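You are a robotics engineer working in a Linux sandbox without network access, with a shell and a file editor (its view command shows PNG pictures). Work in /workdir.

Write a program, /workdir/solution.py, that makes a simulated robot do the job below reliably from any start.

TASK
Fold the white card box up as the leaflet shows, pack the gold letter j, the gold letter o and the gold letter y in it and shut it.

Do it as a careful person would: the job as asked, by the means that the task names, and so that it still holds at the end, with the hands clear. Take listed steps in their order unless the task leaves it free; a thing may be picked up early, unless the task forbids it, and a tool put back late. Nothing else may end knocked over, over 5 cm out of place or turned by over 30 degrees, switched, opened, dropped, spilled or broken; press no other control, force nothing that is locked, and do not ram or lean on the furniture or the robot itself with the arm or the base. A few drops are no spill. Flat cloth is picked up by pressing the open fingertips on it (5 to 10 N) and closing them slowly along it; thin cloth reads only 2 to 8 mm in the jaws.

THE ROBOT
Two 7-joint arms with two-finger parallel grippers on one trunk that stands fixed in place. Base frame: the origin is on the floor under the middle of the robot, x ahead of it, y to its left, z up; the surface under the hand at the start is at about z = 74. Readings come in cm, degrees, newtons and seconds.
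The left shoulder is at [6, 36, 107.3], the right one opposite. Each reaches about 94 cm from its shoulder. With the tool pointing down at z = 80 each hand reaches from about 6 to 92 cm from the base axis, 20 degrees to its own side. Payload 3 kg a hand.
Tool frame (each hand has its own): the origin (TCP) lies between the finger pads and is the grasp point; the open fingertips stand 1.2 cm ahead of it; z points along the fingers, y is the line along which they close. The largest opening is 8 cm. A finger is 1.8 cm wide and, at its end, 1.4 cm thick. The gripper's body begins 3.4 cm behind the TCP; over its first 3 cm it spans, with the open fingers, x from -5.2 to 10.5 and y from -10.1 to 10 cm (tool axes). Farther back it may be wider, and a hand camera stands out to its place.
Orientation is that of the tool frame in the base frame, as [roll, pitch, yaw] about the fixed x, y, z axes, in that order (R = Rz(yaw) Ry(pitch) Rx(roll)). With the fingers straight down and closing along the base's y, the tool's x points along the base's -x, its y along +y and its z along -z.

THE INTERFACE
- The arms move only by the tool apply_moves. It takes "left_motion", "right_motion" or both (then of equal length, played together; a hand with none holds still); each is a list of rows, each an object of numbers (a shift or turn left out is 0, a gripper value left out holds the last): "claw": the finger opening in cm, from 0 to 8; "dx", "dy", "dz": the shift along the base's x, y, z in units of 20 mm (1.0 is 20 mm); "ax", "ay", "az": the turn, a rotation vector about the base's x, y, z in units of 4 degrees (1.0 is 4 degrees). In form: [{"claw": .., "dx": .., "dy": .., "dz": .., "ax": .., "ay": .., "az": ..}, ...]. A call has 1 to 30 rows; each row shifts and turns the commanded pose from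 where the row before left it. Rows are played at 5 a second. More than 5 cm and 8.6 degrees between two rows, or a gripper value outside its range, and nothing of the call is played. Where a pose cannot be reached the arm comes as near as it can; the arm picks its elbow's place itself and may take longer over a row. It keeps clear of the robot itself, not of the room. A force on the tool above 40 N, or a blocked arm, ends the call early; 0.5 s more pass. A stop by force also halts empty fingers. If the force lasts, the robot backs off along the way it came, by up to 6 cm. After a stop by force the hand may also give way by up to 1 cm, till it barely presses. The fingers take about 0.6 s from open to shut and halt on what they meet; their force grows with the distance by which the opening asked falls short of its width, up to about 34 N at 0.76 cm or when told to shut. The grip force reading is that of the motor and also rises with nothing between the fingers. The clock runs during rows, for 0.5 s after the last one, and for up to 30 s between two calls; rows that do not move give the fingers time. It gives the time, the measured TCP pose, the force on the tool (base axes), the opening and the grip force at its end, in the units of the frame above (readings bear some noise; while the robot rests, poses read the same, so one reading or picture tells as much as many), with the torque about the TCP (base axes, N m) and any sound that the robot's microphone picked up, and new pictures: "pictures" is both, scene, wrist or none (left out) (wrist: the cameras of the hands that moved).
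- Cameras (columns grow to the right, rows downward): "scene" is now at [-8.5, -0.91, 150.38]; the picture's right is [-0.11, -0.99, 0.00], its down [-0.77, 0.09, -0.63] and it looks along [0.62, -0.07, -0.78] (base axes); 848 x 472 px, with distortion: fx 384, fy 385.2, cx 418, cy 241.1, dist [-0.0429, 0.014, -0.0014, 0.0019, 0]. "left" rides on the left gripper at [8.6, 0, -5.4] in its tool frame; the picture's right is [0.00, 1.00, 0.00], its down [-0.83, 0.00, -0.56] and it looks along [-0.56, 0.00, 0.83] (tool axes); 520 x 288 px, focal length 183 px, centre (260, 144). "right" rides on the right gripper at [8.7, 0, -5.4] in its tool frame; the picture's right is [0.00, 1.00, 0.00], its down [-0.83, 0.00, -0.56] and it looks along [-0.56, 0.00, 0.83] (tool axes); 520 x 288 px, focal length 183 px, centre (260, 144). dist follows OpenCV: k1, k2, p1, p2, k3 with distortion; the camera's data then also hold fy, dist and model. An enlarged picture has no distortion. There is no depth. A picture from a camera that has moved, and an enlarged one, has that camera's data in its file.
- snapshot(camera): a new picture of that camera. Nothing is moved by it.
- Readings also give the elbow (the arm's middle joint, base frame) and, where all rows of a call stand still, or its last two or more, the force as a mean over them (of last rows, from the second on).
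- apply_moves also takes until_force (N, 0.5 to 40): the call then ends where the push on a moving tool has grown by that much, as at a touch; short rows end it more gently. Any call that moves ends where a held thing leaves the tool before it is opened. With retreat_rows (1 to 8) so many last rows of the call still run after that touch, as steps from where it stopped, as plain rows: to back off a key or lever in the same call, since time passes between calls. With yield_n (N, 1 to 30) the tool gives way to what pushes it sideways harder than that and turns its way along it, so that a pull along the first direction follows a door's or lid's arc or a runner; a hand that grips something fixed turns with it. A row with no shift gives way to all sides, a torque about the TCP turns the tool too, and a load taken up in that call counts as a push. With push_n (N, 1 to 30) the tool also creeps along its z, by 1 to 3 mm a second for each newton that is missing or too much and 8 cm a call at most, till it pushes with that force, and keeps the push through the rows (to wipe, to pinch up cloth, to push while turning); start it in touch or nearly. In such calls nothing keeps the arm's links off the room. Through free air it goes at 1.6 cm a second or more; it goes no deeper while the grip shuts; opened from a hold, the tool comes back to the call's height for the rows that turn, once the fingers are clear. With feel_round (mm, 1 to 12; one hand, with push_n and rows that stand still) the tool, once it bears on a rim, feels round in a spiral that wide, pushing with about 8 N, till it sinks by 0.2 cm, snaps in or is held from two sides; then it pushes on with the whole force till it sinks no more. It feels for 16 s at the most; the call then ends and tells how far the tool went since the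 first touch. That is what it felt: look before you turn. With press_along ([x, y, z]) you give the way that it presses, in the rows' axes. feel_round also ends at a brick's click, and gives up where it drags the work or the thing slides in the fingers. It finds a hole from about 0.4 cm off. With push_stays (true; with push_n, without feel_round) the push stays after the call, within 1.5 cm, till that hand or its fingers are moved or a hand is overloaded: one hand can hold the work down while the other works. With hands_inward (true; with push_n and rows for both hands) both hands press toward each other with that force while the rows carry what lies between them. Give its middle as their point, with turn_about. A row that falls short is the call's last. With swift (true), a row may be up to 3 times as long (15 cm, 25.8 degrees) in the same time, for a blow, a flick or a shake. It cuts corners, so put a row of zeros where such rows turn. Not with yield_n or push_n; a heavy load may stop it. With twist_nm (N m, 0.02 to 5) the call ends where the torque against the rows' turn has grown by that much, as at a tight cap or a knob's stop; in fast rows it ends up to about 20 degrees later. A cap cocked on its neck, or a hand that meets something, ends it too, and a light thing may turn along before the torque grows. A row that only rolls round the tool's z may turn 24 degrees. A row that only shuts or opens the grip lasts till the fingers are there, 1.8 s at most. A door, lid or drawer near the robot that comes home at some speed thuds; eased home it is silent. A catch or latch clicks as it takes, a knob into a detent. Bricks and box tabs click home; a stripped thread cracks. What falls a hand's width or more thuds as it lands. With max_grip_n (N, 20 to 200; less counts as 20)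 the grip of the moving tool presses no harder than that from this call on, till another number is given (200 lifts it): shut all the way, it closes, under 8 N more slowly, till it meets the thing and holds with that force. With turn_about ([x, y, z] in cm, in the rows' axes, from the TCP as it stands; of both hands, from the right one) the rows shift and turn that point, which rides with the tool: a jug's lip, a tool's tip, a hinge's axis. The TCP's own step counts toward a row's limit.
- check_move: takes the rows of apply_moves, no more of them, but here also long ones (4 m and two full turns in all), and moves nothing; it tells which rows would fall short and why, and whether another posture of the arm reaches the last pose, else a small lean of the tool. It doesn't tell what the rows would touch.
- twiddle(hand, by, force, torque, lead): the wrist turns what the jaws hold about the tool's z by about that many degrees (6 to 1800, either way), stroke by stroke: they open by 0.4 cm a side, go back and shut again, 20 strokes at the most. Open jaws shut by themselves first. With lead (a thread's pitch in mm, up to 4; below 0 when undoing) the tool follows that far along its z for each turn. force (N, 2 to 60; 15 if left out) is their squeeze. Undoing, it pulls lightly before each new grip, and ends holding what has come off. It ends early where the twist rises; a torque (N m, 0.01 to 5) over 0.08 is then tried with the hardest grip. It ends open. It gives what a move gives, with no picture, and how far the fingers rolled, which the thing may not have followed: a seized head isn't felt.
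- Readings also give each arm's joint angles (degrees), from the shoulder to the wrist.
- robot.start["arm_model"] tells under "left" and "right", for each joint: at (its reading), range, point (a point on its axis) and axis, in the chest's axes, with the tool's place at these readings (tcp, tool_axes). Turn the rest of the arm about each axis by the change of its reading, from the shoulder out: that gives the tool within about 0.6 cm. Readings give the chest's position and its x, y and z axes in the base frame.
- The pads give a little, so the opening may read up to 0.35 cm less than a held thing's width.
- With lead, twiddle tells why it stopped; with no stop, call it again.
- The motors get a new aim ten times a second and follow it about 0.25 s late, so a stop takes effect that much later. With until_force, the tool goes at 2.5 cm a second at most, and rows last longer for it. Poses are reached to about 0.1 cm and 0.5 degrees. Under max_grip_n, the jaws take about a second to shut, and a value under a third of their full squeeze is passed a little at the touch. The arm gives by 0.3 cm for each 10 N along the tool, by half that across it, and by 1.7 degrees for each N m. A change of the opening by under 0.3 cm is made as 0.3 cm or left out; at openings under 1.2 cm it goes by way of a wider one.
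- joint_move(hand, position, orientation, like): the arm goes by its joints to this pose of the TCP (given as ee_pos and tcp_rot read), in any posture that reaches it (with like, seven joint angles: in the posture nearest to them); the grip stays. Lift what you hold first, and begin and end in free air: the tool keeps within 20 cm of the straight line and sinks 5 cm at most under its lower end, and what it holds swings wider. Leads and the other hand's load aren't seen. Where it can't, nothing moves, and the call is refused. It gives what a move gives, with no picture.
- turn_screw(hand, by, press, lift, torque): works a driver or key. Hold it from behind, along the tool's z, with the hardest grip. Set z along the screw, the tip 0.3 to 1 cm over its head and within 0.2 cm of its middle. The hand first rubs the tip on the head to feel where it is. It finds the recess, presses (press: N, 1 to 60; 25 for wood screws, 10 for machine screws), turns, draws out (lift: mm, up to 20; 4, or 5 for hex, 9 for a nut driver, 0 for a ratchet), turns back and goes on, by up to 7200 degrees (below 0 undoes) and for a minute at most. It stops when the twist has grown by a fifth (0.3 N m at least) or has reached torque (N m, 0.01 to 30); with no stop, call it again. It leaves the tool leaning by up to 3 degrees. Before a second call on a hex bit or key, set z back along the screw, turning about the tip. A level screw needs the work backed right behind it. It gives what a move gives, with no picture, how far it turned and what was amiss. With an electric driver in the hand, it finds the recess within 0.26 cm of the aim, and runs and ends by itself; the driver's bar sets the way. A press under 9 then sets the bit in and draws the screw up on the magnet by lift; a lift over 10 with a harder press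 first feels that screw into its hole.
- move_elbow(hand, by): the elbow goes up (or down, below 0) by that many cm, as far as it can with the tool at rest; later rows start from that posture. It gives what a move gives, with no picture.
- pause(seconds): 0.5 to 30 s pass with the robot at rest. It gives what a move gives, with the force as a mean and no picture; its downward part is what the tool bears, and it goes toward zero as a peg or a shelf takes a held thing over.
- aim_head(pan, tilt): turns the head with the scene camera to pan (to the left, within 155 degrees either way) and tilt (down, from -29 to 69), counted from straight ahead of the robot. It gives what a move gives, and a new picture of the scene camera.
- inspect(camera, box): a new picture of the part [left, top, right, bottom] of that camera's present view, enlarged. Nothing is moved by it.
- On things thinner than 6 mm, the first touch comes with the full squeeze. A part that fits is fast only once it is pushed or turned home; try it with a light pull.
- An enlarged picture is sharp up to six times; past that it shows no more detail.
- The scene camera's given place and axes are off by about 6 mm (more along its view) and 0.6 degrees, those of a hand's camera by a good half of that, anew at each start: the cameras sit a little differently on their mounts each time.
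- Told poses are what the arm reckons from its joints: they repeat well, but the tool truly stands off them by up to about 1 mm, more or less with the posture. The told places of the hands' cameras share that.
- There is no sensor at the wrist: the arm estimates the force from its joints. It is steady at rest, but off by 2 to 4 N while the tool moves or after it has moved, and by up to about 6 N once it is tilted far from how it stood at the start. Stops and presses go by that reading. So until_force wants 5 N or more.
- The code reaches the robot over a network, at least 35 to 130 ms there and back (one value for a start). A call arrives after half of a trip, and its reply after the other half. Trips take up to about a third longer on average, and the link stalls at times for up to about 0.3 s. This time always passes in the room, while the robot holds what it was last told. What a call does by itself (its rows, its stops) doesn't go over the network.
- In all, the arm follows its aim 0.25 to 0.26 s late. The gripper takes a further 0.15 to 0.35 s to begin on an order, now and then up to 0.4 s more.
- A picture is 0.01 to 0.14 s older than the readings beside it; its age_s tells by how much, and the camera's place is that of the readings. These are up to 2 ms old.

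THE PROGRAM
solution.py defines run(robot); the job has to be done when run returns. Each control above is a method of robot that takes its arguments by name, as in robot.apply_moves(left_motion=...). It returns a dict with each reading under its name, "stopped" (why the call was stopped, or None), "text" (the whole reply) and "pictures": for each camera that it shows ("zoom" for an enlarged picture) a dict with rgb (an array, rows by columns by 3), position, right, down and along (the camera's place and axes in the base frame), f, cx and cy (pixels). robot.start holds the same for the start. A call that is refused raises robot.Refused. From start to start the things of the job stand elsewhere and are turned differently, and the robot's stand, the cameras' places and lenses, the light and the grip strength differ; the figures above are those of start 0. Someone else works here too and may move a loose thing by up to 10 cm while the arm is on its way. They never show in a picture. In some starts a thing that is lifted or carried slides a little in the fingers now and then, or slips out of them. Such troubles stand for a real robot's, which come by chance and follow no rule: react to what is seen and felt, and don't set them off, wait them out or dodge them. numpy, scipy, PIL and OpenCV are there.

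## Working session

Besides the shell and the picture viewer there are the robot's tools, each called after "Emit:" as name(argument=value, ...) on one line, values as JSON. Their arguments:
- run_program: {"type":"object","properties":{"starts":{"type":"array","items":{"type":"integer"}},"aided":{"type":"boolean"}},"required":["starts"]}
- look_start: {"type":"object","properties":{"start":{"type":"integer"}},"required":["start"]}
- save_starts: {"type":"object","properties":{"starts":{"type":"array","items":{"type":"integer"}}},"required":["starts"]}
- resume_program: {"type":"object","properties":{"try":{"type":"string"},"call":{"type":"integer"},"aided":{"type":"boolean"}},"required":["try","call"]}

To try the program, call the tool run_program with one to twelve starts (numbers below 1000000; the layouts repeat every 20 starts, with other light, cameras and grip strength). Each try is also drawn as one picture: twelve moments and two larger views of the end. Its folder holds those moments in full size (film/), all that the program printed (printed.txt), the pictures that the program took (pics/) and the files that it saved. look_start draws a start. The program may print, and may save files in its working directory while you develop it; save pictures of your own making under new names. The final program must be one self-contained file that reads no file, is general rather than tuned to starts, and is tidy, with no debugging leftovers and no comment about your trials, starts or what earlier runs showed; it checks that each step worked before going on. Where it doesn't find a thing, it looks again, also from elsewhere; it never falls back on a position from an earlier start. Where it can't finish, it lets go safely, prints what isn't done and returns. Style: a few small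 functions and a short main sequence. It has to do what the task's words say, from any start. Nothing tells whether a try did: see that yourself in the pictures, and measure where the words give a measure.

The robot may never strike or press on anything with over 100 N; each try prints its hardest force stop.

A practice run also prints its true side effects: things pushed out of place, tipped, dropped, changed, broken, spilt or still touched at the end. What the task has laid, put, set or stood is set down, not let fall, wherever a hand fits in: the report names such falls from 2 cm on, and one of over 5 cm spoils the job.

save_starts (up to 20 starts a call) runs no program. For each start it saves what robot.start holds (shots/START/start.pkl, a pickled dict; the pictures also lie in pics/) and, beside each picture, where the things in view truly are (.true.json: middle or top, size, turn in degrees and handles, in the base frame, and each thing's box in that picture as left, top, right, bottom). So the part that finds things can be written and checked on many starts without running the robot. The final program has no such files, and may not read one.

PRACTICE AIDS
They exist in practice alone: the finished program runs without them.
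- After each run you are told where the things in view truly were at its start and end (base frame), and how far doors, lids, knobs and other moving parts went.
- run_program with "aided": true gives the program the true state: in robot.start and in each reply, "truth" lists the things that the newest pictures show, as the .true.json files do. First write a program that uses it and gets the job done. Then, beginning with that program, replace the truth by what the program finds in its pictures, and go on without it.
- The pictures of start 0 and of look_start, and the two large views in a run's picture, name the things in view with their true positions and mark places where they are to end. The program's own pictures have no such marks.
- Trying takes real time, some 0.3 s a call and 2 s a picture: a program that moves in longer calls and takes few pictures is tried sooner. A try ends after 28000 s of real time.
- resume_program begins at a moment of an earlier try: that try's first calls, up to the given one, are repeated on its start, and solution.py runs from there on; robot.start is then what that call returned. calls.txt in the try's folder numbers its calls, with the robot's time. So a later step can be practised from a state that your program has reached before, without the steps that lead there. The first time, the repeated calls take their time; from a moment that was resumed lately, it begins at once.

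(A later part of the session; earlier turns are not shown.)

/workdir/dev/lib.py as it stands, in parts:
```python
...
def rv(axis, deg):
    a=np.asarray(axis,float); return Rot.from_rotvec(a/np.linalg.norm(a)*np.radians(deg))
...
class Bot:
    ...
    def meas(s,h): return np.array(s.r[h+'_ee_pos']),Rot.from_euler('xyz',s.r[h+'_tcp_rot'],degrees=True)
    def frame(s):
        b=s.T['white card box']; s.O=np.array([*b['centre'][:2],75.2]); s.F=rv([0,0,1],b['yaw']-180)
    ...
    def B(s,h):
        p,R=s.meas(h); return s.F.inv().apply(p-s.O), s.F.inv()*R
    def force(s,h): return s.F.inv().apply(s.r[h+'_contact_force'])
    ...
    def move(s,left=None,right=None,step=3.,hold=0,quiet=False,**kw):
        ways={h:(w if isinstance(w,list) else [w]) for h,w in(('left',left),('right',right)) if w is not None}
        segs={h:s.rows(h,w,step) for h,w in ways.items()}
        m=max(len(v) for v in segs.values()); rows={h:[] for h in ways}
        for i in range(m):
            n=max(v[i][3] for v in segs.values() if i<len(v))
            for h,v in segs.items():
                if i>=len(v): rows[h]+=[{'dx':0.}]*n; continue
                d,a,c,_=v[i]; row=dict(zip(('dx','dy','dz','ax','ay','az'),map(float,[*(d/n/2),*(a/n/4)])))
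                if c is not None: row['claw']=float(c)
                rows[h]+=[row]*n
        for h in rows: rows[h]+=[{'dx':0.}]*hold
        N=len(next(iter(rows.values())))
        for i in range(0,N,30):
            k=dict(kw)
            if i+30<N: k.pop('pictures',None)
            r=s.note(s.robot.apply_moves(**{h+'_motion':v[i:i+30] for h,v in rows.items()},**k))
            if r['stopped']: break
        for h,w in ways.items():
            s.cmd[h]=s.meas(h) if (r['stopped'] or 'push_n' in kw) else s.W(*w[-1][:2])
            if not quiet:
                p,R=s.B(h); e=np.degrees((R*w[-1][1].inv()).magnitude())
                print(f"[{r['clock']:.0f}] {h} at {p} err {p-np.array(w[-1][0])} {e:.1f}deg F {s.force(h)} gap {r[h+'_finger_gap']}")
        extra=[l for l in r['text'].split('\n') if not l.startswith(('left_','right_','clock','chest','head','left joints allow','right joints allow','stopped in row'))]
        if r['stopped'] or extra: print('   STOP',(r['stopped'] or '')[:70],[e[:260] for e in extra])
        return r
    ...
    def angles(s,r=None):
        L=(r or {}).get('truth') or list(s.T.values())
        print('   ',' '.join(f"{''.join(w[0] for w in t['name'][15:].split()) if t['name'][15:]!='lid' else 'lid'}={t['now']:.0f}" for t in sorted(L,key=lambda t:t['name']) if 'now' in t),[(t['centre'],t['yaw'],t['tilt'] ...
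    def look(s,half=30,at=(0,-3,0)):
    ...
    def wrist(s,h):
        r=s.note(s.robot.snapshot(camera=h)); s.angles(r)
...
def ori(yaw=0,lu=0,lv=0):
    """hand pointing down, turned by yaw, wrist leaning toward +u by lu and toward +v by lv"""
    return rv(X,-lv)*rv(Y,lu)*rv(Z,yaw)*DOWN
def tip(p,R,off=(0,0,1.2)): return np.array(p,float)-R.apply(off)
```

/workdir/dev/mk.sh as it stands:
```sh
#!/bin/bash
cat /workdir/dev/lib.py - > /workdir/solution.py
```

Emit:
run_program(starts=[0], aided=true)

```text
start 0: the program ran to its end; ended at 33 s after 18 calls; force stops 3, the hardest at 43 N; side effects: none; picture: runs/008_start0/film.png
truly, at the start (base frame, cm): white card box middle [56.5, -11.9, 75.3], turned 177.0 degrees; gold letter j middle [72.7, 12.4, 76.0], turned -86.0 degrees; white card box inside top [56.5, -12.1, 75.5], turned 177.0 degrees; gold letter o middle [58.1, 14.6, 76.0], turned -97.0 degrees; gold letter y middle [49.2, 15.1, 76.0], turned -148.0 degrees; white card box right side middle [45.2, -11.4, 75.3], turned to -0.0 degrees (shut 90.0, open 0.0); white card box right back ear middle [44.7, -22.1, 75.3], turned to 0.0 degrees (shut 90.0, open 0.0); white card box back wall middle [56.0, -22.7, 75.3], turned to -0.0 degrees (shut 90.0, open 0.0); red t-shirt middle [76.0, 37.5, 77.6], its own corners (two of the hem, then the upper outer ends) [[75.6, 45.4, 74.5], [76.4, 38.2, 74.5], [66.2, 32.6, 74.5], [83.7, 43.0, 74.5]], the middle of its top edge [73.7, 29.1, 74.9], 20% lying open; shirt basket middle [75.1, 37.8, 78.0], turned -180.0 degrees; white card box right front ear middle [45.7, -0.6, 75.3], turned to -0.0 degrees (shut 90.0, open 0.0); white card box right lid wing middle [45.3, -32.9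, 75.3], turned to 0.0 degrees (shut 90.0, open 0.0); white card box front wall middle [57.0, -1.1, 75.3], turned to -0.0 degrees (shut 90.0, open 0.0); white card box lid middle [55.5, -33.0, 75.3], turned to 0.0 degrees (shut 90.0, open 0.0); white card box left side middle [67.8, -12.5, 75.3], turned to -0.0 degrees (shut 90.0, open 0.0); packing board middle [67.2, -15.1, 74.6], turned -93.0 degrees
truly, at the end (base frame, cm): white card box middle [56.9, -12.0, 75.4], turned 177.0 degrees; gold letter j middle [72.7, 12.4, 76.0], turned -86.0 degrees; white card box inside top [56.9, -12.2, 75.5], turned 177.0 degrees; gold letter o middle [58.1, 14.6, 76.0], turned -97.0 degrees; gold letter y middle [49.2, 15.1, 76.0], turned -148.0 degrees; white card box right side middle [45.6, -11.5, 75.4], turned to -0.1 degrees (shut 90.0, open 0.0); white card box right back ear middle [45.1, -22.2, 75.4], turned to 0.4 degrees (shut 90.0, open 0.0); white card box right front ear middle [46.1, -0.7, 75.4], turned to 0.2 degrees (shut 90.0, open 0.0); white card box back wall middle [56.4, -22.8, 75.4], turned to -0.0 degrees (shut 90.0, open 0.0); white card box front wall middle [57.4, -1.2, 75.4], turned to 0.0 degrees (shut 90.0, open 0.0); white card box wall top middle [57.6, 1.8, 75.4], turned to -0.0 degrees (shut 90.0, open 0.0); white card box inner wall middle [57.7, 4.7, 75.4], turned to -0.0 degrees (shut 90.0, open 0.0); white card box right lid wing middle [45.6, -33.0, 75.4], turned to 0.0 degrees (shut 90.0, open 0.0); packing board middle [67.2, -15.1, 74.6], turned -93.0 degrees; white card box left side middle [68.2, -12.6, 75.4], turned to 0.0 degrees (shut 90.0, open 0.0); white card box lid middle [55.8, -33.1, 75.4], turned to 0.0 degrees (shut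 90.0, open 0.0)
truly, parts that move: white card box right side turns from 90 (shut) to 0 (open) degrees: -0 at the start, -0.1 to -0 on the way, -0.1 at the end; white card box right back ear turns from 90 (shut) to 0 (open) degrees: 0 at the start, 0 to 0.4 on the way, 0.4 at the end; white card box back wall turns from 90 (shut) to 0 (open) degrees: -0 at the start, -0 to -0 on the way, -0 at the end; white card box right front ear turns from 90 (shut) to 0 (open) degrees: -0 at the start, -0 to 0.2 on the way, 0.2 at the end; white card box right lid wing turns from 90 (shut) to 0 (open) degrees: 0 at the start, 0 to 0 on the way, 0 at the end; white card box front wall turns from 90 (shut) to 0 (open) degrees: -0 at the start, -0 to -0 on the way, 0 at the end; white card box lid turns from 90 (shut) to 0 (open) degrees: 0 at the start, 0 to 0 on the way, 0 at the end; white card box left side turns from 90 (shut) to 0 (open) degrees: -0 at the start, -0 to -0 on the way, 0 at the end
[6] right at [-10.47   0.     1.43] err [-0.04  0.    1.37] 0.1deg F [-0.62  0.37  2.9 ] gap 8.0
   STOP stopped in row 8 (right hand): the force on the tool changed by as muc []
0.36999999999999245
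[7] right at [-10.46   0.     1.42] err [-0.03  0.    0.14] 0.1deg F [-1.88 -0.4   7.5 ] gap 7.99
[11] right at [-10.24   0.06   1.45] err [-0.1   0.06  0.16] 0.2deg F [-5.53  0.51  8.2 ] gap 7.4
0.6 [-0.15, -0.05, -0.03]
    bw=0 fw=0 iw=-0 ls=0 lid=-0 rbe=0 rfe=0 rlw=0 rs=0 wt=-0 [([56.6, -11.9, 75.3], 177.0, 0)]
[13] right at [-10.29   0.1    1.6 ] err [-0.1   0.1   0.51] 1.2deg F [-5.   -1.96 14.  ] gap 7.42
1.5 [0.01, 0.7, 0.0]
    bw=0 fw=0 iw=-0 ls=0 lid=-0 rbe=0 rfe=0 rlw=0 rs=0 wt=-0 [([56.6, -11.9, 75.3], 177.0, 0)]
[16] right at [-10.43   0.11   1.81] err [-0.34  0.11  0.96] 2.1deg F [-13.27  -4.8   25.3 ] gap 7.25
4.5 [0.12, 1.38, 0.16]
    bw=0 fw=0 iw=-0 ls=0 lid=-0 rbe=0 rfe=0 rlw=0 rs=0 wt=-0 [([56.6, -11.9, 75.3], 177.0, 0)]
[18] right at [-10.56   0.18   2.02] err [-0.57  0.18  1.46] 6.1deg F [-2.88  3.35  5.  ] gap 6.77
   STOP stopped in row 5 (right hand): the force on the tool passed its limit  ['stops so far: 1, the hardest at 40 N']
0.0 [-0.1, -0.03, -0.16]
    bw=-0 fw=0 iw=-0 ls=0 lid=0 rbe=0 rfe=0 rlw=0 rs=-0 wt=-0 [([56.6, -11.8, 75.4], 177.0, 0)]
[23] right at [-10.57   0.19   2.22] err [-0.71  0.19  1.92] 6.9deg F [-3.21  2.03  5.9 ] gap 6.46
   STOP stopped in row 24 (right hand): the force on the tool passed its limit ['stops so far: 2, the hardest at 43 N']
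0.1 [0.01, -0.15, -0.12]
    bw=-0 fw=0 iw=-0 ls=0 lid=0 rbe=0 rfe=0 rlw=0 rs=-0 wt=-0 [([56.9, -12.0, 75.4], 177.0, 0)]
[30] right at [-10.69   0.31   2.41] err [-0.12  0.31  2.36] 5.2deg F [-1.52  2.32  2.6 ] gap 7.99
   STOP stopped in row 30 (right hand): the force on the tool passed its limit ['stops so far: 3, the hardest at 43 N']
    bw=-0 fw=0 iw=-0 ls=0 lid=0 rbe=0 rfe=0 rlw=0 rs=-0 wt=-0 [([56.9, -12.0, 75.4], 177.0, 0)]
[32] right at [-11.43  -0.16   9.8 ] err [ 0.15 -0.16 -0.03] 0.7deg F [-1.16  1.04  2.1 ] gap 7.95
   STOP  ['stops so far: 3, the hardest at 43 N']
    bw=-0 fw=0 iw=-0 ls=0 lid=0 rbe=0 rfe=0 rlw=0 rs=-0 wt=-0 [([56.9, -12.0, 75.4], 177.0, 0)]
```

```bash
cd /workdir; dev/mk.sh <<'E'
def run(robot):
    b=Bot(robot); b.frame()
    def pose(A,th,gap,yaw=90):
        R=ori(yaw,th,0); s=1 if yaw==90 else -1
        return tip(A,R,(0,-s*(gap/2+(1.35 if th>0 else 0)),1.2))+([1.35,0,0] if th>0 else 0*X),R,gap
    b.move(left=([-2,28,20],ori(90)),right=pose([-6.4,0,8],-1.5,8),quiet=True)
    b.move(right=pose([-6.4,0,1.2],-1.5,8),quiet=True)
    b.move(right=pose([-6.4,0,-1],-1.5,8),until_force=8,step=.2)
    z=b.B('right')[0][2]-1.2+.1-.35
    b.move(right=pose([-6.4,0,z],-1.5,8),hold=3)
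    b.move(right=pose([-6.4,0,z],-1.5,7.2),hold=6,step=.1); print(b.r['right_grasp_force'],b.r['right_moment'])
    for th,g in ((2,7.2),(6,6.9),(12,6.6),(18,6.3)):
        b.move(right=pose([-6.4,0,z],th,g),hold=5,step=.1); print(b.r['right_grasp_force'],b.r['right_moment'])
        b.wrist('right')
    b.move(right=pose([-6.4,0,z],th,8),hold=5,step=.1)
    b.wrist('right')
    b.move(right=pose([-7.4,0,10],th,8),hold=5)
    b.wrist('right')
E
```

```text
(no output)
```

Emit:
run_program(starts=[0], aided=true)

```text
start 0: the program ran to its end; ended at 28 s after 17 calls; force stops 0; side effects: none; picture: runs/009_start0/film.png
truly, at the start (base frame, cm): white card box middle [56.5, -11.9, 75.3], turned 177.0 degrees; gold letter j middle [72.7, 12.4, 76.0], turned -86.0 degrees; white card box inside top [56.5, -12.1, 75.5], turned 177.0 degrees; gold letter o middle [58.1, 14.6, 76.0], turned -97.0 degrees; gold letter y middle [49.2, 15.1, 76.0], turned -148.0 degrees; white card box right side middle [45.2, -11.4, 75.3], turned to -0.0 degrees (shut 90.0, open 0.0); white card box right back ear middle [44.7, -22.1, 75.3], turned to 0.0 degrees (shut 90.0, open 0.0); white card box back wall middle [56.0, -22.7, 75.3], turned to -0.0 degrees (shut 90.0, open 0.0); red t-shirt middle [76.0, 37.5, 77.6], its own corners (two of the hem, then the upper outer ends) [[75.6, 45.4, 74.5], [76.4, 38.2, 74.5], [66.2, 32.6, 74.5], [83.7, 43.0, 74.5]], the middle of its top edge [73.7, 29.1, 74.9], 20% lying open; shirt basket middle [75.1, 37.8, 78.0], turned -180.0 degrees; white card box right front ear middle [45.7, -0.6, 75.3], turned to -0.0 degrees (shut 90.0, open 0.0); white card box right lid wing middle [45.3, -32.9, 75.3], turned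 to 0.0 degrees (shut 90.0, open 0.0); white card box front wall middle [57.0, -1.1, 75.3], turned to -0.0 degrees (shut 90.0, open 0.0); white card box lid middle [55.5, -33.0, 75.3], turned to 0.0 degrees (shut 90.0, open 0.0); white card box left side middle [67.8, -12.5, 75.3], turned to -0.0 degrees (shut 90.0, open 0.0); packing board middle [67.2, -15.1, 74.6], turned -93.0 degrees
truly, at the end (base frame, cm): white card box middle [56.9, -11.8, 75.3], turned 177.0 degrees; gold letter j middle [72.7, 12.4, 76.0], turned -86.0 degrees; white card box inside top [56.9, -12.0, 75.5], turned 177.0 degrees; gold letter o middle [58.1, 14.6, 76.0], turned -97.0 degrees; gold letter y middle [49.2, 15.1, 76.0], turned -148.0 degrees; white card box right side middle [45.6, -11.3, 75.4], turned to 1.1 degrees (shut 90.0, open 0.0); white card box right back ear middle [45.1, -22.1, 75.4], turned to 0.1 degrees (shut 90.0, open 0.0); white card box right front ear middle [46.1, -0.6, 75.4], turned to 0.0 degrees (shut 90.0, open 0.0); white card box back wall middle [56.4, -22.7, 75.3], turned to -0.0 degrees (shut 90.0, open 0.0); white card box front wall middle [57.4, -1.0, 75.4], turned to 0.0 degrees (shut 90.0, open 0.0); white card box wall top middle [57.6, 2.0, 75.4], turned to 0.0 degrees (shut 90.0, open 0.0); white card box inner wall middle [57.7, 4.9, 75.4], turned to -0.0 degrees (shut 90.0, open 0.0); white card box right lid wing middle [45.7, -32.8, 75.4], turned to 0.1 degrees (shut 90.0, open 0.0); packing board middle [67.2, -15.1, 74.6], turned -93.0 degrees; white card box left side middle [68.2, -12.4, 75.4], turned to 0.0 degrees (shut 90.0, open 0.0); white card box lid middle [55.9, -32.9, 75.3], turned to 0.0 degrees (shut 90.0, open 0.0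)
truly, parts that move: white card box right side turns from 90 (shut) to 0 (open) degrees: -0 at the start, -0 to 1.2 on the way, 1.1 at the end; white card box right back ear turns from 90 (shut) to 0 (open) degrees: 0 at the start, 0 to 0.1 on the way, 0.1 at the end; white card box back wall turns from 90 (shut) to 0 (open) degrees: -0 at the start, -0 to -0 on the way, -0 at the end; white card box right front ear turns from 90 (shut) to 0 (open) degrees: -0 at the start, -0 to -0 on the way, 0 at the end; white card box right lid wing turns from 90 (shut) to 0 (open) degrees: 0 at the start, 0 to 0.1 on the way, 0.1 at the end; white card box front wall turns from 90 (shut) to 0 (open) degrees: -0 at the start, -0 to -0 on the way, 0 at the end; white card box lid turns from 90 (shut) to 0 (open) degrees: 0 at the start, 0 to 0 on the way, 0 at the end; white card box left side turns from 90 (shut) to 0 (open) degrees: -0 at the start, -0 to -0 on the way, 0 at the end
[6] right at [-10.43   0.     1.45] err [-0.    0.    1.36] 0.5deg F [-1.83  0.5   2.7 ] gap 8.0
   STOP stopped in row 8 (right hand): the force on the tool changed by as muc []
[7] right at [-10.41  -0.01   1.43] err [ 0.02 -0.01  0.34] 0.4deg F [-1.98 -0.5  10.  ] gap 7.97
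[10] right at [-10.06   0.05   1.44] err [-0.03  0.05  0.33] 0.5deg F [-4.88  1.35 11.  ] gap 7.21
0.8 [-0.12, -0.25, -0.09]
[12] right at [-9.93  0.03  1.68] err [0.03 0.03 0.31] 0.6deg F [-2.46  3.08  7.2 ] gap 7.17
0.1 [-0.17, -0.4, -0.1]
    bw=0 fw=0 iw=-0 ls=0 lid=-0 rbe=0 rfe=0 rlw=0 rs=1 wt=-0 [([56.8, -11.8, 75.3], 177.0, 0)]
[15] right at [-9.69  0.08  1.96] err [0.01 0.08 0.26] 0.7deg F [-3.34  0.63  8.8 ] gap 6.83
0.1 [-0.08, -0.47, -0.08]
    bw=0 fw=0 iw=-0 ls=0 lid=-0 rbe=0 rfe=0 rlw=0 rs=1 wt=-0 [([56.8, -11.8, 75.3], 177.0, 0)]
[18] right at [-9.37  0.05  2.42] err [-0.02  0.05  0.28] 0.7deg F [-3.42  2.12  9.5 ] gap 6.47
0.1 [-0.16, -0.38, -0.11]
    bw=0 fw=0 iw=-0 ls=0 lid=-0 rbe=0 rfe=0 rlw=0 rs=1 wt=-0 [([56.7, -11.8, 75.3], 178.0, 0)]
[20] right at [-9.04  0.09  2.85] err [-0.08  0.09  0.32] 0.6deg F [-3.45  0.92  9.5 ] gap 6.45
0.1 [-0.19, -0.44, -0.13]
    bw=0 fw=0 iw=-0 ls=0 lid=-0 rbe=0 rfe=0 rlw=0 rs=1 wt=-0 [([56.7, -11.7, 75.3], 178.0, 0)]
[25] right at [-9.54  0.08  3.08] err [0.23 0.08 0.29] 0.5deg F [ 0.9  -0.05  7.4 ] gap 8.0
    bw=0 fw=0 iw=-0 ls=0 lid=-0 rbe=0 rfe=0 rlw=0 rs=1 wt=0 [([57.0, -11.8, 75.3], 177.0, 0)]
[28] right at [-10.88  -0.05  12.74] err [-0.11 -0.05 -0.05] 0.6deg F [-0.56  1.07  1.3 ] gap 8.0
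    bw=-0 fw=0 iw=-0 ls=0 lid=0 rbe=0 rfe=0 rlw=0 rs=1 wt=0 [([56.9, -11.8, 75.3], 177.0, 0)]
```

```bash
cd /workdir; dev/mk.sh <<'E'
def run(robot):
    b=Bot(robot); b.frame()
    RR=ori(90,0,-10); RL=ori(0,0,6); g=4
    P=lambda v,z:(tip([1.5,v,z],RL,(0,g/2,1.2)),RL,g)
    b.move(left=P(19.7,8),right=([1.5,-4,10],RR,8),quiet=True)
    b.move(left=P(19.7,1),right=([1.5,-4,2.2],RR,8),quiet=True)
    b.move(right=([1.5,-4,0],RR),until_force=8,step=.3,quiet=True)
    b.move(right=b.B('right'),push_n=22,push_stays=True,hold=5)
    b.move(left=P(19.7,-.5),until_force=6,step=.15)
    z=b.B('left')[0][2]-P(0,0)[0][2]; print(z)
    b.move(left=P(19.7,z),hold=2)
    b.move(left=P(18.7,z),hold=2,step=.15); print(b.force('right'))
    for a in (2,5,10,20,30):
        t=np.radians(a)
        b.move(left=P(18.7-11.1*(1-np.cos(t)),z+11.1*np.sin(t)),step=.2,hold=2)
        b.wrist('left')
    b.move(left=P(23,z+11.1*np.sin(t)),hold=2)
    b.wrist('left')
E
```

```text
(no output)
```

Emit:
run_program(starts=[0], aided=true)

```text
start 0: the program ran to its end; ended at 26 s after 19 calls; force stops 0; side effects: letter box is still touched; picture: runs/010_start0/film.png
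truly, at the start (base frame, cm): white card box middle [56.5, -11.9, 75.3], turned 177.0 degrees; gold letter j middle [72.7, 12.4, 76.0], turned -86.0 degrees; white card box inside top [56.5, -12.1, 75.5], turned 177.0 degrees; gold letter o middle [58.1, 14.6, 76.0], turned -97.0 degrees; gold letter y middle [49.2, 15.1, 76.0], turned -148.0 degrees; white card box right side middle [45.2, -11.4, 75.3], turned to -0.0 degrees (shut 90.0, open 0.0); white card box right back ear middle [44.7, -22.1, 75.3], turned to 0.0 degrees (shut 90.0, open 0.0); white card box back wall middle [56.0, -22.7, 75.3], turned to -0.0 degrees (shut 90.0, open 0.0); red t-shirt middle [76.0, 37.5, 77.6], its own corners (two of the hem, then the upper outer ends) [[75.6, 45.4, 74.5], [76.4, 38.2, 74.5], [66.2, 32.6, 74.5], [83.7, 43.0, 74.5]], the middle of its top edge [73.7, 29.1, 74.9], 20% lying open; shirt basket middle [75.1, 37.8, 78.0], turned -180.0 degrees; white card box right front ear middle [45.7, -0.6, 75.3], turned to -0.0 degrees (shut 90.0, open 0.0); white card box right lid wing middle [45.3, -32.9, 75.3], turned to 0.0 degrees (shut 90.0, open 0.0); white card box front wall middle [57.0, -1.1, 75.3], turned to -0.0 degrees (shut 90.0, open 0.0); white card box lid middle [55.5, -33.0, 75.3], turned to 0.0 degrees (shut 90.0, open 0.0); white card box left side middle [67.8, -12.5, 75.3], turned to -0.0 degrees (shut 90.0, open 0.0); packing board middle [67.2, -15.1, 74.6], turned -93.0 degrees
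truly, at the end (base frame, cm): white card box middle [56.7, -11.8, 75.3], turned 177.0 degrees; gold letter j middle [72.7, 12.4, 76.0], turned -86.0 degrees; white card box inside top [56.7, -12.0, 75.5], turned 177.0 degrees; gold letter o middle [58.1, 14.6, 76.0], turned -97.0 degrees; gold letter y middle [49.2, 15.1, 76.0], turned -148.0 degrees; white card box back wall middle [56.2, -22.6, 75.3], turned to 0.1 degrees (shut 90.0, open 0.0); white card box inner wall middle [57.5, 4.9, 75.4], turned to 0.1 degrees (shut 90.0, open 0.0); packing board middle [67.2, -15.1, 74.6], turned -93.0 degrees; white card box wall top middle [57.4, 2.0, 75.3], turned to -0.1 degrees (shut 90.0, open 0.0); white card box left side middle [68.0, -12.4, 75.3], turned to 0.1 degrees (shut 90.0, open 0.0); white card box left back ear middle [67.5, -23.1, 75.3], turned to 0.1 degrees (shut 90.0, open 0.0); white card box front wall middle [57.2, -1.0, 75.3], turned to -0.0 degrees (shut 90.0, open 0.0); white card box right side middle [45.4, -11.3, 75.3], turned to 0.1 degrees (shut 90.0, open 0.0); white card box right back ear middle [44.9, -22.0, 75.3], turned to 0.1 degrees (shut 90.0, open 0.0); white card box left front ear middle [68.5, -1.6, 75.4], turned to -0.0 degrees (shut 90.0, open 0.0); white card box lid middle [55.7, -32.9, 75.3], turned to -0.1 degrees (shut 90.0, open 0.0)
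truly, parts that move: white card box right side turns from 90 (shut) to 0 (open) degrees: -0 at the start, -0 to 0.1 on the way, 0.1 at the end; white card box right back ear turns from 90 (shut) to 0 (open) degrees: 0 at the start, 0 to 0.1 on the way, 0.1 at the end; white card box back wall turns from 90 (shut) to 0 (open) degrees: -0 at the start, -0 to 0.1 on the way, 0.1 at the end; white card box right front ear turns from 90 (shut) to 0 (open) degrees: -0 at the start, -0 to -0 on the way, -0 at the end; white card box right lid wing turns from 90 (shut) to 0 (open) degrees: 0 at the start, 0 to 0 on the way, 0 at the end; white card box front wall turns from 90 (shut) to 0 (open) degrees: -0 at the start, -0 to 4 on the way, -0 at the end; white card box lid turns from 90 (shut) to 0 (open) degrees: 0 at the start, -0.1 to 0 on the way, -0.1 at the end; white card box left side turns from 90 (shut) to 0 (open) degrees: -0 at the start, -0 to 0.1 on the way, 0.1 at the end
   STOP stopped in row 4 (right hand): the force on the tool changed by as muc []
[7] right at [ 1.63 -3.95  1.67] err [ 0.08  0.07 -0.04] 0.2deg F [-6.12 -3.63 21.5 ] gap 8.0
[9] left at [ 1.39 17.75  1.6 ] err [-0.11 -0.09  0.7 ] 0.2deg F [-1.02  0.35  0.3 ] gap 4.0
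   STOP stopped in row 8 (left hand): the force on the tool changed by as much []
0.19751679902275932
[11] left at [ 1.52 17.86  1.6 ] err [0.02 0.03 0.  ] 0.2deg F [-1.54  0.72  0.2 ] gap 4.0
[13] left at [ 1.54 17.35  1.57] err [ 0.04  0.52 -0.03] 0.4deg F [-1.29 11.15 -0.9 ] gap 4.14
[-4.37 -2.53 20.8 ]
[14] left at [ 1.54 17.35  1.85] err [ 0.04  0.52 -0.14] 0.4deg F [ 0.25 10.53 -2.7 ] gap 4.12
    bw=0 fw=1 iw=0 lbe=0 lfe=-0 ls=0 rbe=0 rfe=-0 rs=0 wt=0 [([56.7, -11.8, 75.3], 177.0, 0)]
[16] left at [ 1.57 17.32  2.44] err [ 0.07  0.52 -0.13] 0.3deg F [-1.12  9.95 -1.4 ] gap 4.12
    bw=0 fw=2 iw=2 lbe=0 lfe=-0 ls=0 rbe=0 rfe=-0 rs=0 wt=3 [([56.7, -11.8, 75.3], 177.0, 0)]
[18] left at [ 1.59 17.13  3.43] err [ 0.09  0.46 -0.1 ] 0.3deg F [-1.96  8.81 -0.3 ] gap 4.12
    bw=0 fw=4 iw=6 lbe=0 lfe=-0 ls=0 rbe=0 rfe=-0 rs=0 wt=6 [([56.7, -11.9, 75.3], 177.0, 0)]
[21] left at [ 1.54 16.23  5.36] err [ 0.04  0.07 -0.04] 0.2deg F [-1.29 -0.17 -1.2 ] gap 4.0
    bw=0 fw=-0 iw=0 lbe=0 lfe=-0 ls=0 rbe=0 rfe=-0 rs=0 wt=-0 [([56.7, -11.8, 75.3], 177.0, 0)]
[24] left at [ 1.58 15.39  7.17] err [0.08 0.04 0.02] 0.2deg F [-1.92 -1.6  -0.6 ] gap 4.0
    bw=0 fw=-0 iw=0 lbe=0 lfe=-0 ls=0 rbe=0 rfe=-0 rs=0 wt=-0 [([56.7, -11.8, 75.3], 177.0, 0)]
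[26] left at [ 1.55 21.21  7.17] err [0.05 0.07 0.02] 0.2deg F [-1.72  0.31 -0.6 ] gap 4.0
    bw=0 fw=-0 iw=0 lbe=0 lfe=-0 ls=0 lid=-0 rbe=0 rs=0 wt=-0 [([56.7, -11.8, 75.3], 177.0, 0)]
```

```bash
cd /workdir; dev/mk.sh <<'E'
def run(robot):
    b=Bot(robot); b.frame()
    RL=ori(0,8,0); RR=ori(90,0,0)
    P=lambda u,z,R=RR:(tip([u,0,z],R,(0,-5.35,1.2)),R,8)
    b.move(left=([5,0,10],RL,8),right=P(-14.4,8),quiet=True)
    b.move(left=([5,0,2.2],RL,8),right=P(-14.4,1),quiet=True)
    b.move(left=([5,0,0],RL),until_force=8,step=.3,quiet=True)
    b.move(left=b.B('left'),push_n=25,push_stays=True,hold=5,quiet=True)
    RR=ori(90,-1.5,0)
    b.move(right=P(-14.4,.06,RR),hold=2,step=.2)
    b.move(right=P(-13.3,.06,RR),hold=2,step=.15)
    for a in (5,10,20,30,45):
        t=np.radians(a)
        b.move(right=P(-8.65-4.65*np.cos(t),.06+4.65*np.sin(t),RR),step=.2,hold=2)
        b.wrist('left')
    b.move(right=P(-16,3,RR),hold=2,step=.3)
    b.wrist('left')
    robot.pause(seconds=10)
    b.wrist('left')
E
```

```text
(no output)
```

Emit:
run_program(starts=[0], aided=true)

```text
start 0: the program ran to its end; ended at 37 s after 20 calls; force stops 0; side effects: letter box is still touched; picture: runs/011_start0/film.png
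truly, at the start (base frame, cm): white card box middle [56.5, -11.9, 75.3], turned 177.0 degrees; gold letter j middle [72.7, 12.4, 76.0], turned -86.0 degrees; white card box inside top [56.5, -12.1, 75.5], turned 177.0 degrees; gold letter o middle [58.1, 14.6, 76.0], turned -97.0 degrees; gold letter y middle [49.2, 15.1, 76.0], turned -148.0 degrees; white card box right side middle [45.2, -11.4, 75.3], turned to -0.0 degrees (shut 90.0, open 0.0); white card box right back ear middle [44.7, -22.1, 75.3], turned to 0.0 degrees (shut 90.0, open 0.0); white card box back wall middle [56.0, -22.7, 75.3], turned to -0.0 degrees (shut 90.0, open 0.0); red t-shirt middle [76.0, 37.5, 77.6], its own corners (two of the hem, then the upper outer ends) [[75.6, 45.4, 74.5], [76.4, 38.2, 74.5], [66.2, 32.6, 74.5], [83.7, 43.0, 74.5]], the middle of its top edge [73.7, 29.1, 74.9], 20% lying open; shirt basket middle [75.1, 37.8, 78.0], turned -180.0 degrees; white card box right front ear middle [45.7, -0.6, 75.3], turned to -0.0 degrees (shut 90.0, open 0.0); white card box right lid wing middle [45.3, -32.9, 75.3], turned to 0.0 degrees (shut 90.0, open 0.0); white card box front wall middle [57.0, -1.1, 75.3], turned to -0.0 degrees (shut 90.0, open 0.0); white card box lid middle [55.5, -33.0, 75.3], turned to 0.0 degrees (shut 90.0, open 0.0); white card box left side middle [67.8, -12.5, 75.3], turned to -0.0 degrees (shut 90.0, open 0.0); packing board middle [67.2, -15.1, 74.6], turned -93.0 degrees
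truly, at the end (base frame, cm): white card box middle [56.8, -12.1, 75.3], turned 177.0 degrees; gold letter j middle [72.7, 12.4, 76.0], turned -86.0 degrees; white card box inside top [56.8, -12.3, 75.5], turned 177.0 degrees; gold letter o middle [58.1, 14.5, 76.0], turned -97.0 degrees; gold letter y middle [49.2, 15.1, 76.0], turned -148.0 degrees; packing board middle [67.2, -15.1, 74.6], turned -93.0 degrees; white card box left side middle [68.1, -12.6, 75.3], turned to 0.1 degrees (shut 90.0, open 0.0); white card box right side middle [45.6, -11.6, 76.1], turned to 15.7 degrees (shut 90.0, open 0.0); white card box back wall middle [56.3, -22.9, 75.3], turned to 0.1 degrees (shut 90.0, open 0.0); white card box front wall middle [57.3, -1.3, 75.3], turned to 0.0 degrees (shut 90.0, open 0.0); white card box left back ear middle [67.6, -23.4, 75.4], turned to 0.1 degrees (shut 90.0, open 0.0); white card box left front ear middle [68.6, -1.9, 75.4], turned to 0.0 degrees (shut 90.0, open 0.0); white card box wall top middle [57.5, 1.7, 75.4], turned to -0.0 degrees (shut 90.0, open 0.0); white card box right front ear middle [46.1, -0.8, 76.1], turned to -0.0 degrees (shut 90.0, open 0.0); white card box right back ear middle [45.1, -22.3, 76.1], turned to 0.0 degrees (shut 90.0, open 0.0); white card box inner wall middle [57.6, 4.6, 75.4], turned to -0.0 degrees (shut 90.0, open 0.0)
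truly, parts that move: white card box right side turns from 90 (shut) to 0 (open) degrees: -0 at the start, -0 to 39.4 on the way, 15.7 at the end; white card box right back ear turns from 90 (shut) to 0 (open) degrees: 0 at the start, 0 to 0 on the way, 0 at the end; white card box back wall turns from 90 (shut) to 0 (open) degrees: -0 at the start, -0 to 0.1 on the way, 0.1 at the end; white card box right front ear turns from 90 (shut) to 0 (open) degrees: -0 at the start, -0 to -0 on the way, -0 at the end; white card box right lid wing turns from 90 (shut) to 0 (open) degrees: 0 at the start, 0 to 0 on the way, 0 at the end; white card box front wall turns from 90 (shut) to 0 (open) degrees: -0 at the start, -0 to -0 on the way, 0 at the end; white card box lid turns from 90 (shut) to 0 (open) degrees: 0 at the start, 0 to 0 on the way, 0 at the end; white card box left side turns from 90 (shut) to 0 (open) degrees: -0 at the start, -0 to 0.1 on the way, 0.1 at the end
   STOP stopped in row 5 (left hand): the force on the tool changed by as much []
[10] right at [-19.88  -0.04   1.15] err [-0.1  -0.04  0.03] 0.1deg F [-1.35  0.93  0.8 ] gap 8.0
[13] right at [-19.01  -0.04   1.18] err [-0.33 -0.04  0.06] 0.1deg F [-11.35   0.61   4.6 ] gap 7.87
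[15] right at [-18.99  -0.09   1.42] err [-0.33 -0.09 -0.1 ] 0.5deg F [-8.62  2.05  0.4 ] gap 7.88
    bw=0 fw=0 iw=-0 lbe=0 lfe=0 ls=0 rbe=0 rfe=-0 rs=2 wt=-0 [([56.7, -12.1, 75.3], 177.0, 0)]
[16] right at [-18.9   -0.1    1.78] err [-0.29 -0.1  -0.15] 0.5deg F [-8.93  0.33  0.7 ] gap 7.88
    bw=0 fw=0 iw=-0 lbe=0 lfe=0 ls=0 rbe=0 rfe=-0 rs=6 wt=-0 [([56.8, -12.1, 75.3], 177.0, 0)]
[18] right at [-18.76  -0.09   2.54] err [-0.36 -0.09 -0.17] 0.7deg F [-10.87   1.13  -1.1 ] gap 7.87
    bw=0 fw=0 iw=-0 lbe=0 lfe=0 ls=0 rbe=0 rfe=-0 rs=14 wt=-0 [([56.8, -12.1, 75.3], 177.0, 0)]
[20] right at [-18.47  -0.07   3.32] err [-0.42 -0.07 -0.12] 0.6deg F [-10.86   0.93   0.9 ] gap 7.85
    bw=0 fw=0 iw=-0 lbe=0 lfe=0 ls=0 rbe=0 rfe=-0 rs=23 wt=-0 [([56.8, -12.1, 75.3], 177.0, 0)]
[23] right at [-17.66  -0.1    4.51] err [-0.34 -0.1   0.1 ] 0.1deg F [-12.79  -0.47   3.8 ] gap 7.83
    bw=0 fw=0 iw=-0 lbe=0 lfe=0 ls=0 rbe=0 rfe=-0 rs=39 wt=-0 [([56.8, -12.1, 75.3], 177.0, 0)]
[27] right at [-21.37   0.03   4.17] err [0.01 0.03 0.11] 0.2deg F [-1.7   1.91  0.2 ] gap 8.0
    bw=0 fw=0 iw=-0 lbe=0 lfe=0 ls=0 rbe=0 rfe=-0 rs=16 wt=-0 [([56.8, -12.1, 75.3], 177.0, 0)]
    bw=0 fw=0 iw=-0 lbe=0 lfe=0 ls=0 rbe=0 rfe=-0 rs=16 wt=-0 [([56.8, -12.1, 75.3], 177.0, 0)]
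```

```bash
cd /workdir
dev/mk.sh <<'E'
def run(robot):
    b=Bot(robot); b.O=np.array([56.8,-12.1,75.2]); b.F=rv(Z,-3)
    RR=ori(0,-25,0)
    def P(a,r=4.6,off=.15):
        t=np.radians(a)
        return (tip([-8.65-r*np.cos(t)-off*np.sin(t),-1,.15+r*np.sin(t)-off*np.cos(t)],RR,(-.8,0,1.1)),RR,0)
    b.move(right=([-19,-1,8],RR,0),quiet=True)
    b.move(right=([-17,-1,2.5],RR,0),quiet=True)
    a0=12
    for a1 in (60,90,110,130,150):
        b.move(right=[P(a) for a in np.arange(a0,a1+1,(a1-a0)/8)],step=.5,hold=2)
        b.wrist('left')
        a0=max(a1-55,20)
        b.move(right=[P(a) for a in np.linspace(a1,a0,6)],step=.5,hold=2)
        b.wrist('left')
E
```

```text
(no output)
```

Emit:
resume_program(try="011_start0", call=20, aided=true)

```text
start 0: the program ran to its end; ended at 78 s after 22 calls; force stops 0; side effects: letter box is still touched; picture: runs/012_start0/film.png
truly, at the start (base frame, cm): white card box middle [56.5, -11.9, 75.3], turned 177.0 degrees; gold letter j middle [72.7, 12.4, 76.0], turned -86.0 degrees; white card box inside top [56.5, -12.1, 75.5], turned 177.0 degrees; gold letter o middle [58.1, 14.6, 76.0], turned -97.0 degrees; gold letter y middle [49.2, 15.1, 76.0], turned -148.0 degrees; white card box right side middle [45.2, -11.4, 75.3], turned to -0.0 degrees (shut 90.0, open 0.0); white card box right back ear middle [44.7, -22.1, 75.3], turned to 0.0 degrees (shut 90.0, open 0.0); white card box back wall middle [56.0, -22.7, 75.3], turned to -0.0 degrees (shut 90.0, open 0.0); red t-shirt middle [76.0, 37.5, 77.6], its own corners (two of the hem, then the upper outer ends) [[75.6, 45.4, 74.5], [76.4, 38.2, 74.5], [66.2, 32.6, 74.5], [83.7, 43.0, 74.5]], the middle of its top edge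 [73.7, 29.1, 74.9], 20% lying open; shirt basket middle [75.1, 37.8, 78.0], turned -180.0 degrees; white card box right front ear middle [45.7, -0.6, 75.3], turned to -0.0 degrees (shut 90.0, open 0.0); white card box right lid wing middle [45.3, -32.9, 75.3], turned to 0.0 degrees (shut 90.0, open 0.0); white card box front wall middle [57.0, -1.1, 75.3], turned to -0.0 degrees (shut 90.0, open 0.0); white card box lid middle [55.5, -33.0, 75.3], turned to 0.0 degrees (shut 90.0, open 0.0); white card box left side middle [67.8, -12.5, 75.3], turned to -0.0 degrees (shut 90.0, open 0.0); packing board middle [67.2, -15.1, 74.6], turned -93.0 degrees
truly, at the end (base frame, cm): white card box middle [56.8, -12.2, 75.3], turned 177.0 degrees; gold letter j middle [72.7, 12.4, 76.0], turned -86.0 degrees; white card box inside top [56.8, -12.3, 75.5], turned 177.0 degrees; gold letter o middle [58.1, 14.5, 76.0], turned -97.0 degrees; gold letter y middle [49.2, 15.1, 76.0], turned -148.0 degrees; white card box right side middle [47.2, -11.7, 77.8], turned to 67.5 degrees (shut 90.0, open 0.0); packing board middle [67.2, -15.1, 74.6], turned -93.0 degrees; white card box left side middle [68.1, -12.7, 75.4], turned to 0.1 degrees (shut 90.0, open 0.0); white card box right back ear middle [46.7, -22.5, 77.8], turned to 0.0 degrees (shut 90.0, open 0.0); white card box back wall middle [56.3, -23.0, 75.3], turned to 0.1 degrees (shut 90.0, open 0.0); white card box front wall middle [57.3, -1.3, 75.3], turned to 0.0 degrees (shut 90.0, open 0.0); white card box left back ear middle [67.6, -23.4, 75.4], turned to 0.1 degrees (shut 90.0, open 0.0); white card box left front ear middle [68.6, -2.0, 75.4], turned to 0.0 degrees (shut 90.0, open 0.0); white card box right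 front ear middle [47.7, -1.0, 77.8], turned to -0.0 degrees (shut 90.0, open 0.0); white card box wall top middle [57.5, 1.6, 75.4], turned to -0.0 degrees (shut 90.0, open 0.0); white card box inner wall middle [57.6, 4.6, 75.4], turned to -0.0 degrees (shut 90.0, open 0.0)
truly, parts that move: white card box right side turns from 90 (shut) to 0 (open) degrees: -0 at the start, -0 to 124 on the way, 67.5 at the end; white card box right back ear turns from 90 (shut) to 0 (open) degrees: 0 at the start, 0 to 0 on the way, 0 at the end; white card box back wall turns from 90 (shut) to 0 (open) degrees: -0 at the start, -0 to 0.1 on the way, 0.1 at the end; white card box right front ear turns from 90 (shut) to 0 (open) degrees: -0 at the start, -0 to -0 on the way, -0 at the end; white card box right lid wing turns from 90 (shut) to 0 (open) degrees: 0 at the start, 0 to 0 on the way, 0 at the end; white card box front wall turns from 90 (shut) to 0 (open) degrees: -0 at the start, -0 to -0 on the way, 0 at the end; white card box lid turns from 90 (shut) to 0 (open) degrees: 0 at the start, 0 to 0 on the way, 0 at the end; white card box left side turns from 90 (shut) to 0 (open) degrees: -0 at the start, -0 to 0.1 on the way, 0.1 at the end
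[45] right at [-12.24  -1.02   4.67] err [ 0.03 -0.02 -0.05] 0.4deg F [-4.58 -0.54 -2.7 ] gap 0.0
    bw=0 fw=0 iw=-0 lbe=0 lfe=0 ls=0 rbe=0 rfe=-0 rs=60 wt=-0 [([56.9, -12.1, 75.3], 177.0, 0)]
[48] right at [-14.19  -0.96   2.27] err [0.02 0.04 0.03] 0.3deg F [-1.63  0.52  1.1 ] gap 0.0
    bw=0 fw=0 iw=-0 lbe=0 lfe=0 ls=0 rbe=0 rfe=-0 rs=29 wt=-0 [([56.9, -12.2, 75.3], 177.0, 0)]
[53] right at [-10.02  -0.97   5.46] err [-0.03  0.03  0.05] 0.4deg F [-4.47  1.17  0.9 ] gap 0.0
    bw=0 fw=0 iw=-0 lbe=0 lfe=0 ls=0 rbe=0 rfe=-0 rs=90 wt=-0 [([56.9, -12.2, 75.3], 177.0, 0)]
[56] right at [-13.65  -1.04   3.37] err [ 0.04 -0.04  0.05] 0.3deg F [-1.5  -0.08  0.5 ] gap 0.0
    bw=0 fw=0 iw=-0 lbe=0 lfe=0 ls=0 rbe=0 rfe=-0 rs=45 wt=-0 [([56.9, -12.2, 75.3], 177.0, 0)]
[60] right at [-8.49 -0.99  5.27] err [-0.08  0.01  0.09] 0.4deg F [-4.99 -0.26  1.3 ] gap 0.0
    bw=0 fw=0 iw=-0 lbe=0 lfe=0 ls=0 rbe=0 rfe=-0 rs=110 wt=-0 [([56.9, -12.2, 75.3], 177.0, 0)]
[64] right at [-12.61  -1.04   4.51] err [-0.01 -0.04  0.02] 0.3deg F [-1.87 -0.7   0.  ] gap 0.0
    bw=0 fw=0 iw=-0 lbe=0 lfe=0 ls=0 rbe=0 rfe=-0 rs=57 wt=-0 [([56.8, -12.2, 75.3], 177.0, 0)]
[68] right at [-7.46 -0.99  4.81] err [-0.46  0.01  0.38] 0.4deg F [-4.21  0.08  2.3 ] gap 0.0
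   STOP  ['right hand out of reach, approached as far as the arm can: row 17 (row 17: the arm would meet the other arm; short by 0.4 cm and 0.0 degrees)']
    bw=0 fw=0 iw=-0 lbe=0 lfe=0 ls=0 rbe=0 rfe=-0 rs=124 wt=-0 [([56.8, -12.2, 75.3], 177.0, 0)]
[71] right at [-11.6   -1.06   5.49] err [-0.43 -0.06  0.28] 0.3deg F [-2.23  0.58  0.4 ] gap 0.0
    bw=0 fw=0 iw=-0 lbe=0 lfe=0 ls=0 rbe=0 rfe=-0 rs=72 wt=-0 [([56.8, -12.2, 75.3], 177.0, 0)]
[74] right at [-7.43 -1.08  4.85] err [-1.5  -0.08  1.61] 0.4deg F [-2.13  0.49  3.1 ] gap 0.0
   STOP  ['right hand out of reach, approached as far as the arm can: row 14 (row 14: the arm would meet the other arm; short by 0.4 cm and 0.0 degrees)']
    bw=0 fw=0 iw=-0 lbe=0 lfe=0 ls=0 rbe=0 rfe=-0 rs=124 wt=-0 [([56.8, -12.2, 75.3], 177.0, 0)]
[78] right at [-11.09  -1.09   6.98] err [-1.5  -0.09  1.58] 0.3deg F [-1.32  0.33  1.5 ] gap 0.0
    bw=0 fw=0 iw=-0 lbe=0 lfe=0 ls=0 rbe=0 rfe=-0 rs=68 wt=-0 [([56.8, -12.2, 75.3], 177.0, 0)]
```

```bash
cd /workdir
python3 - <<'E'
s=open('/workdir/dev/lib.py').read()
s=s.replace("""            if not quiet:
""","""            if np.linalg.norm(s.cmd[h][0]-s.meas(h)[0])>.3 and np.linalg.norm(s.force(h))<5.5: print('   SHORT',h,s.B(h)[0]-w[-1][0]); s.cmd[h]=s.meas(h)
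            if not quiet:
""")
s=s.replace("if r['stopped'] or extra:","if (r['stopped'] and 'as much as was asked' not in r['stopped']) or extra:")
s=s.replace("""for t in sorted(L,key=lambda t:t['name']) if 'now' in t)""","""for t in sorted(L,key=lambda t:t['name']) if abs(t.get('now',0))>.7)""")
open('/workdir/dev/lib.py','w').write(s)
E
dev/mk.sh <<'E'
def run(robot):
    b=Bot(robot); b.O=np.array([56.8,-12.2,75.2]); b.F=rv(Z,-3)
    b.move(right=([-17,-4,9],ori(0,-25,0),0),left=([5,0,8],ori(0,8,0)),quiet=True)
    RL=ori(-90,0,10)
    b.move(left=([1,17,10],RL,8),quiet=True)
    b.move(left=([1,17,2.3],RL,8),quiet=True)
    b.move(left=([1,17,0],RL),until_force=8,step=.3,quiet=True)
    b.move(left=b.B('left'),push_n=25,push_stays=True,hold=5,quiet=True)
    RR=ori(0,-10,-10)
    def P(a,r=4.6,off=.15):
        t=np.radians(a)
        return (tip([-8.65-r*np.cos(t)-off*np.sin(t),-4,.15+r*np.sin(t)-off*np.cos(t)],RR,(-.8*np.sin(t),0,1.3)),RR,0)
    b.move(right=P(55),quiet=True)
    a0=55
    for a1 in (140,155,170,178):
        b.move(right=[P(a) for a in np.linspace(a0,a1,9)],step=.5,hold=2)
        b.wrist('right')
        a0=60
        b.move(right=[P(a) for a in np.linspace(a1,a0,9)],step=.7,hold=2,quiet=True)
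        b.wrist('right')
E
```

```text
(no output)
```

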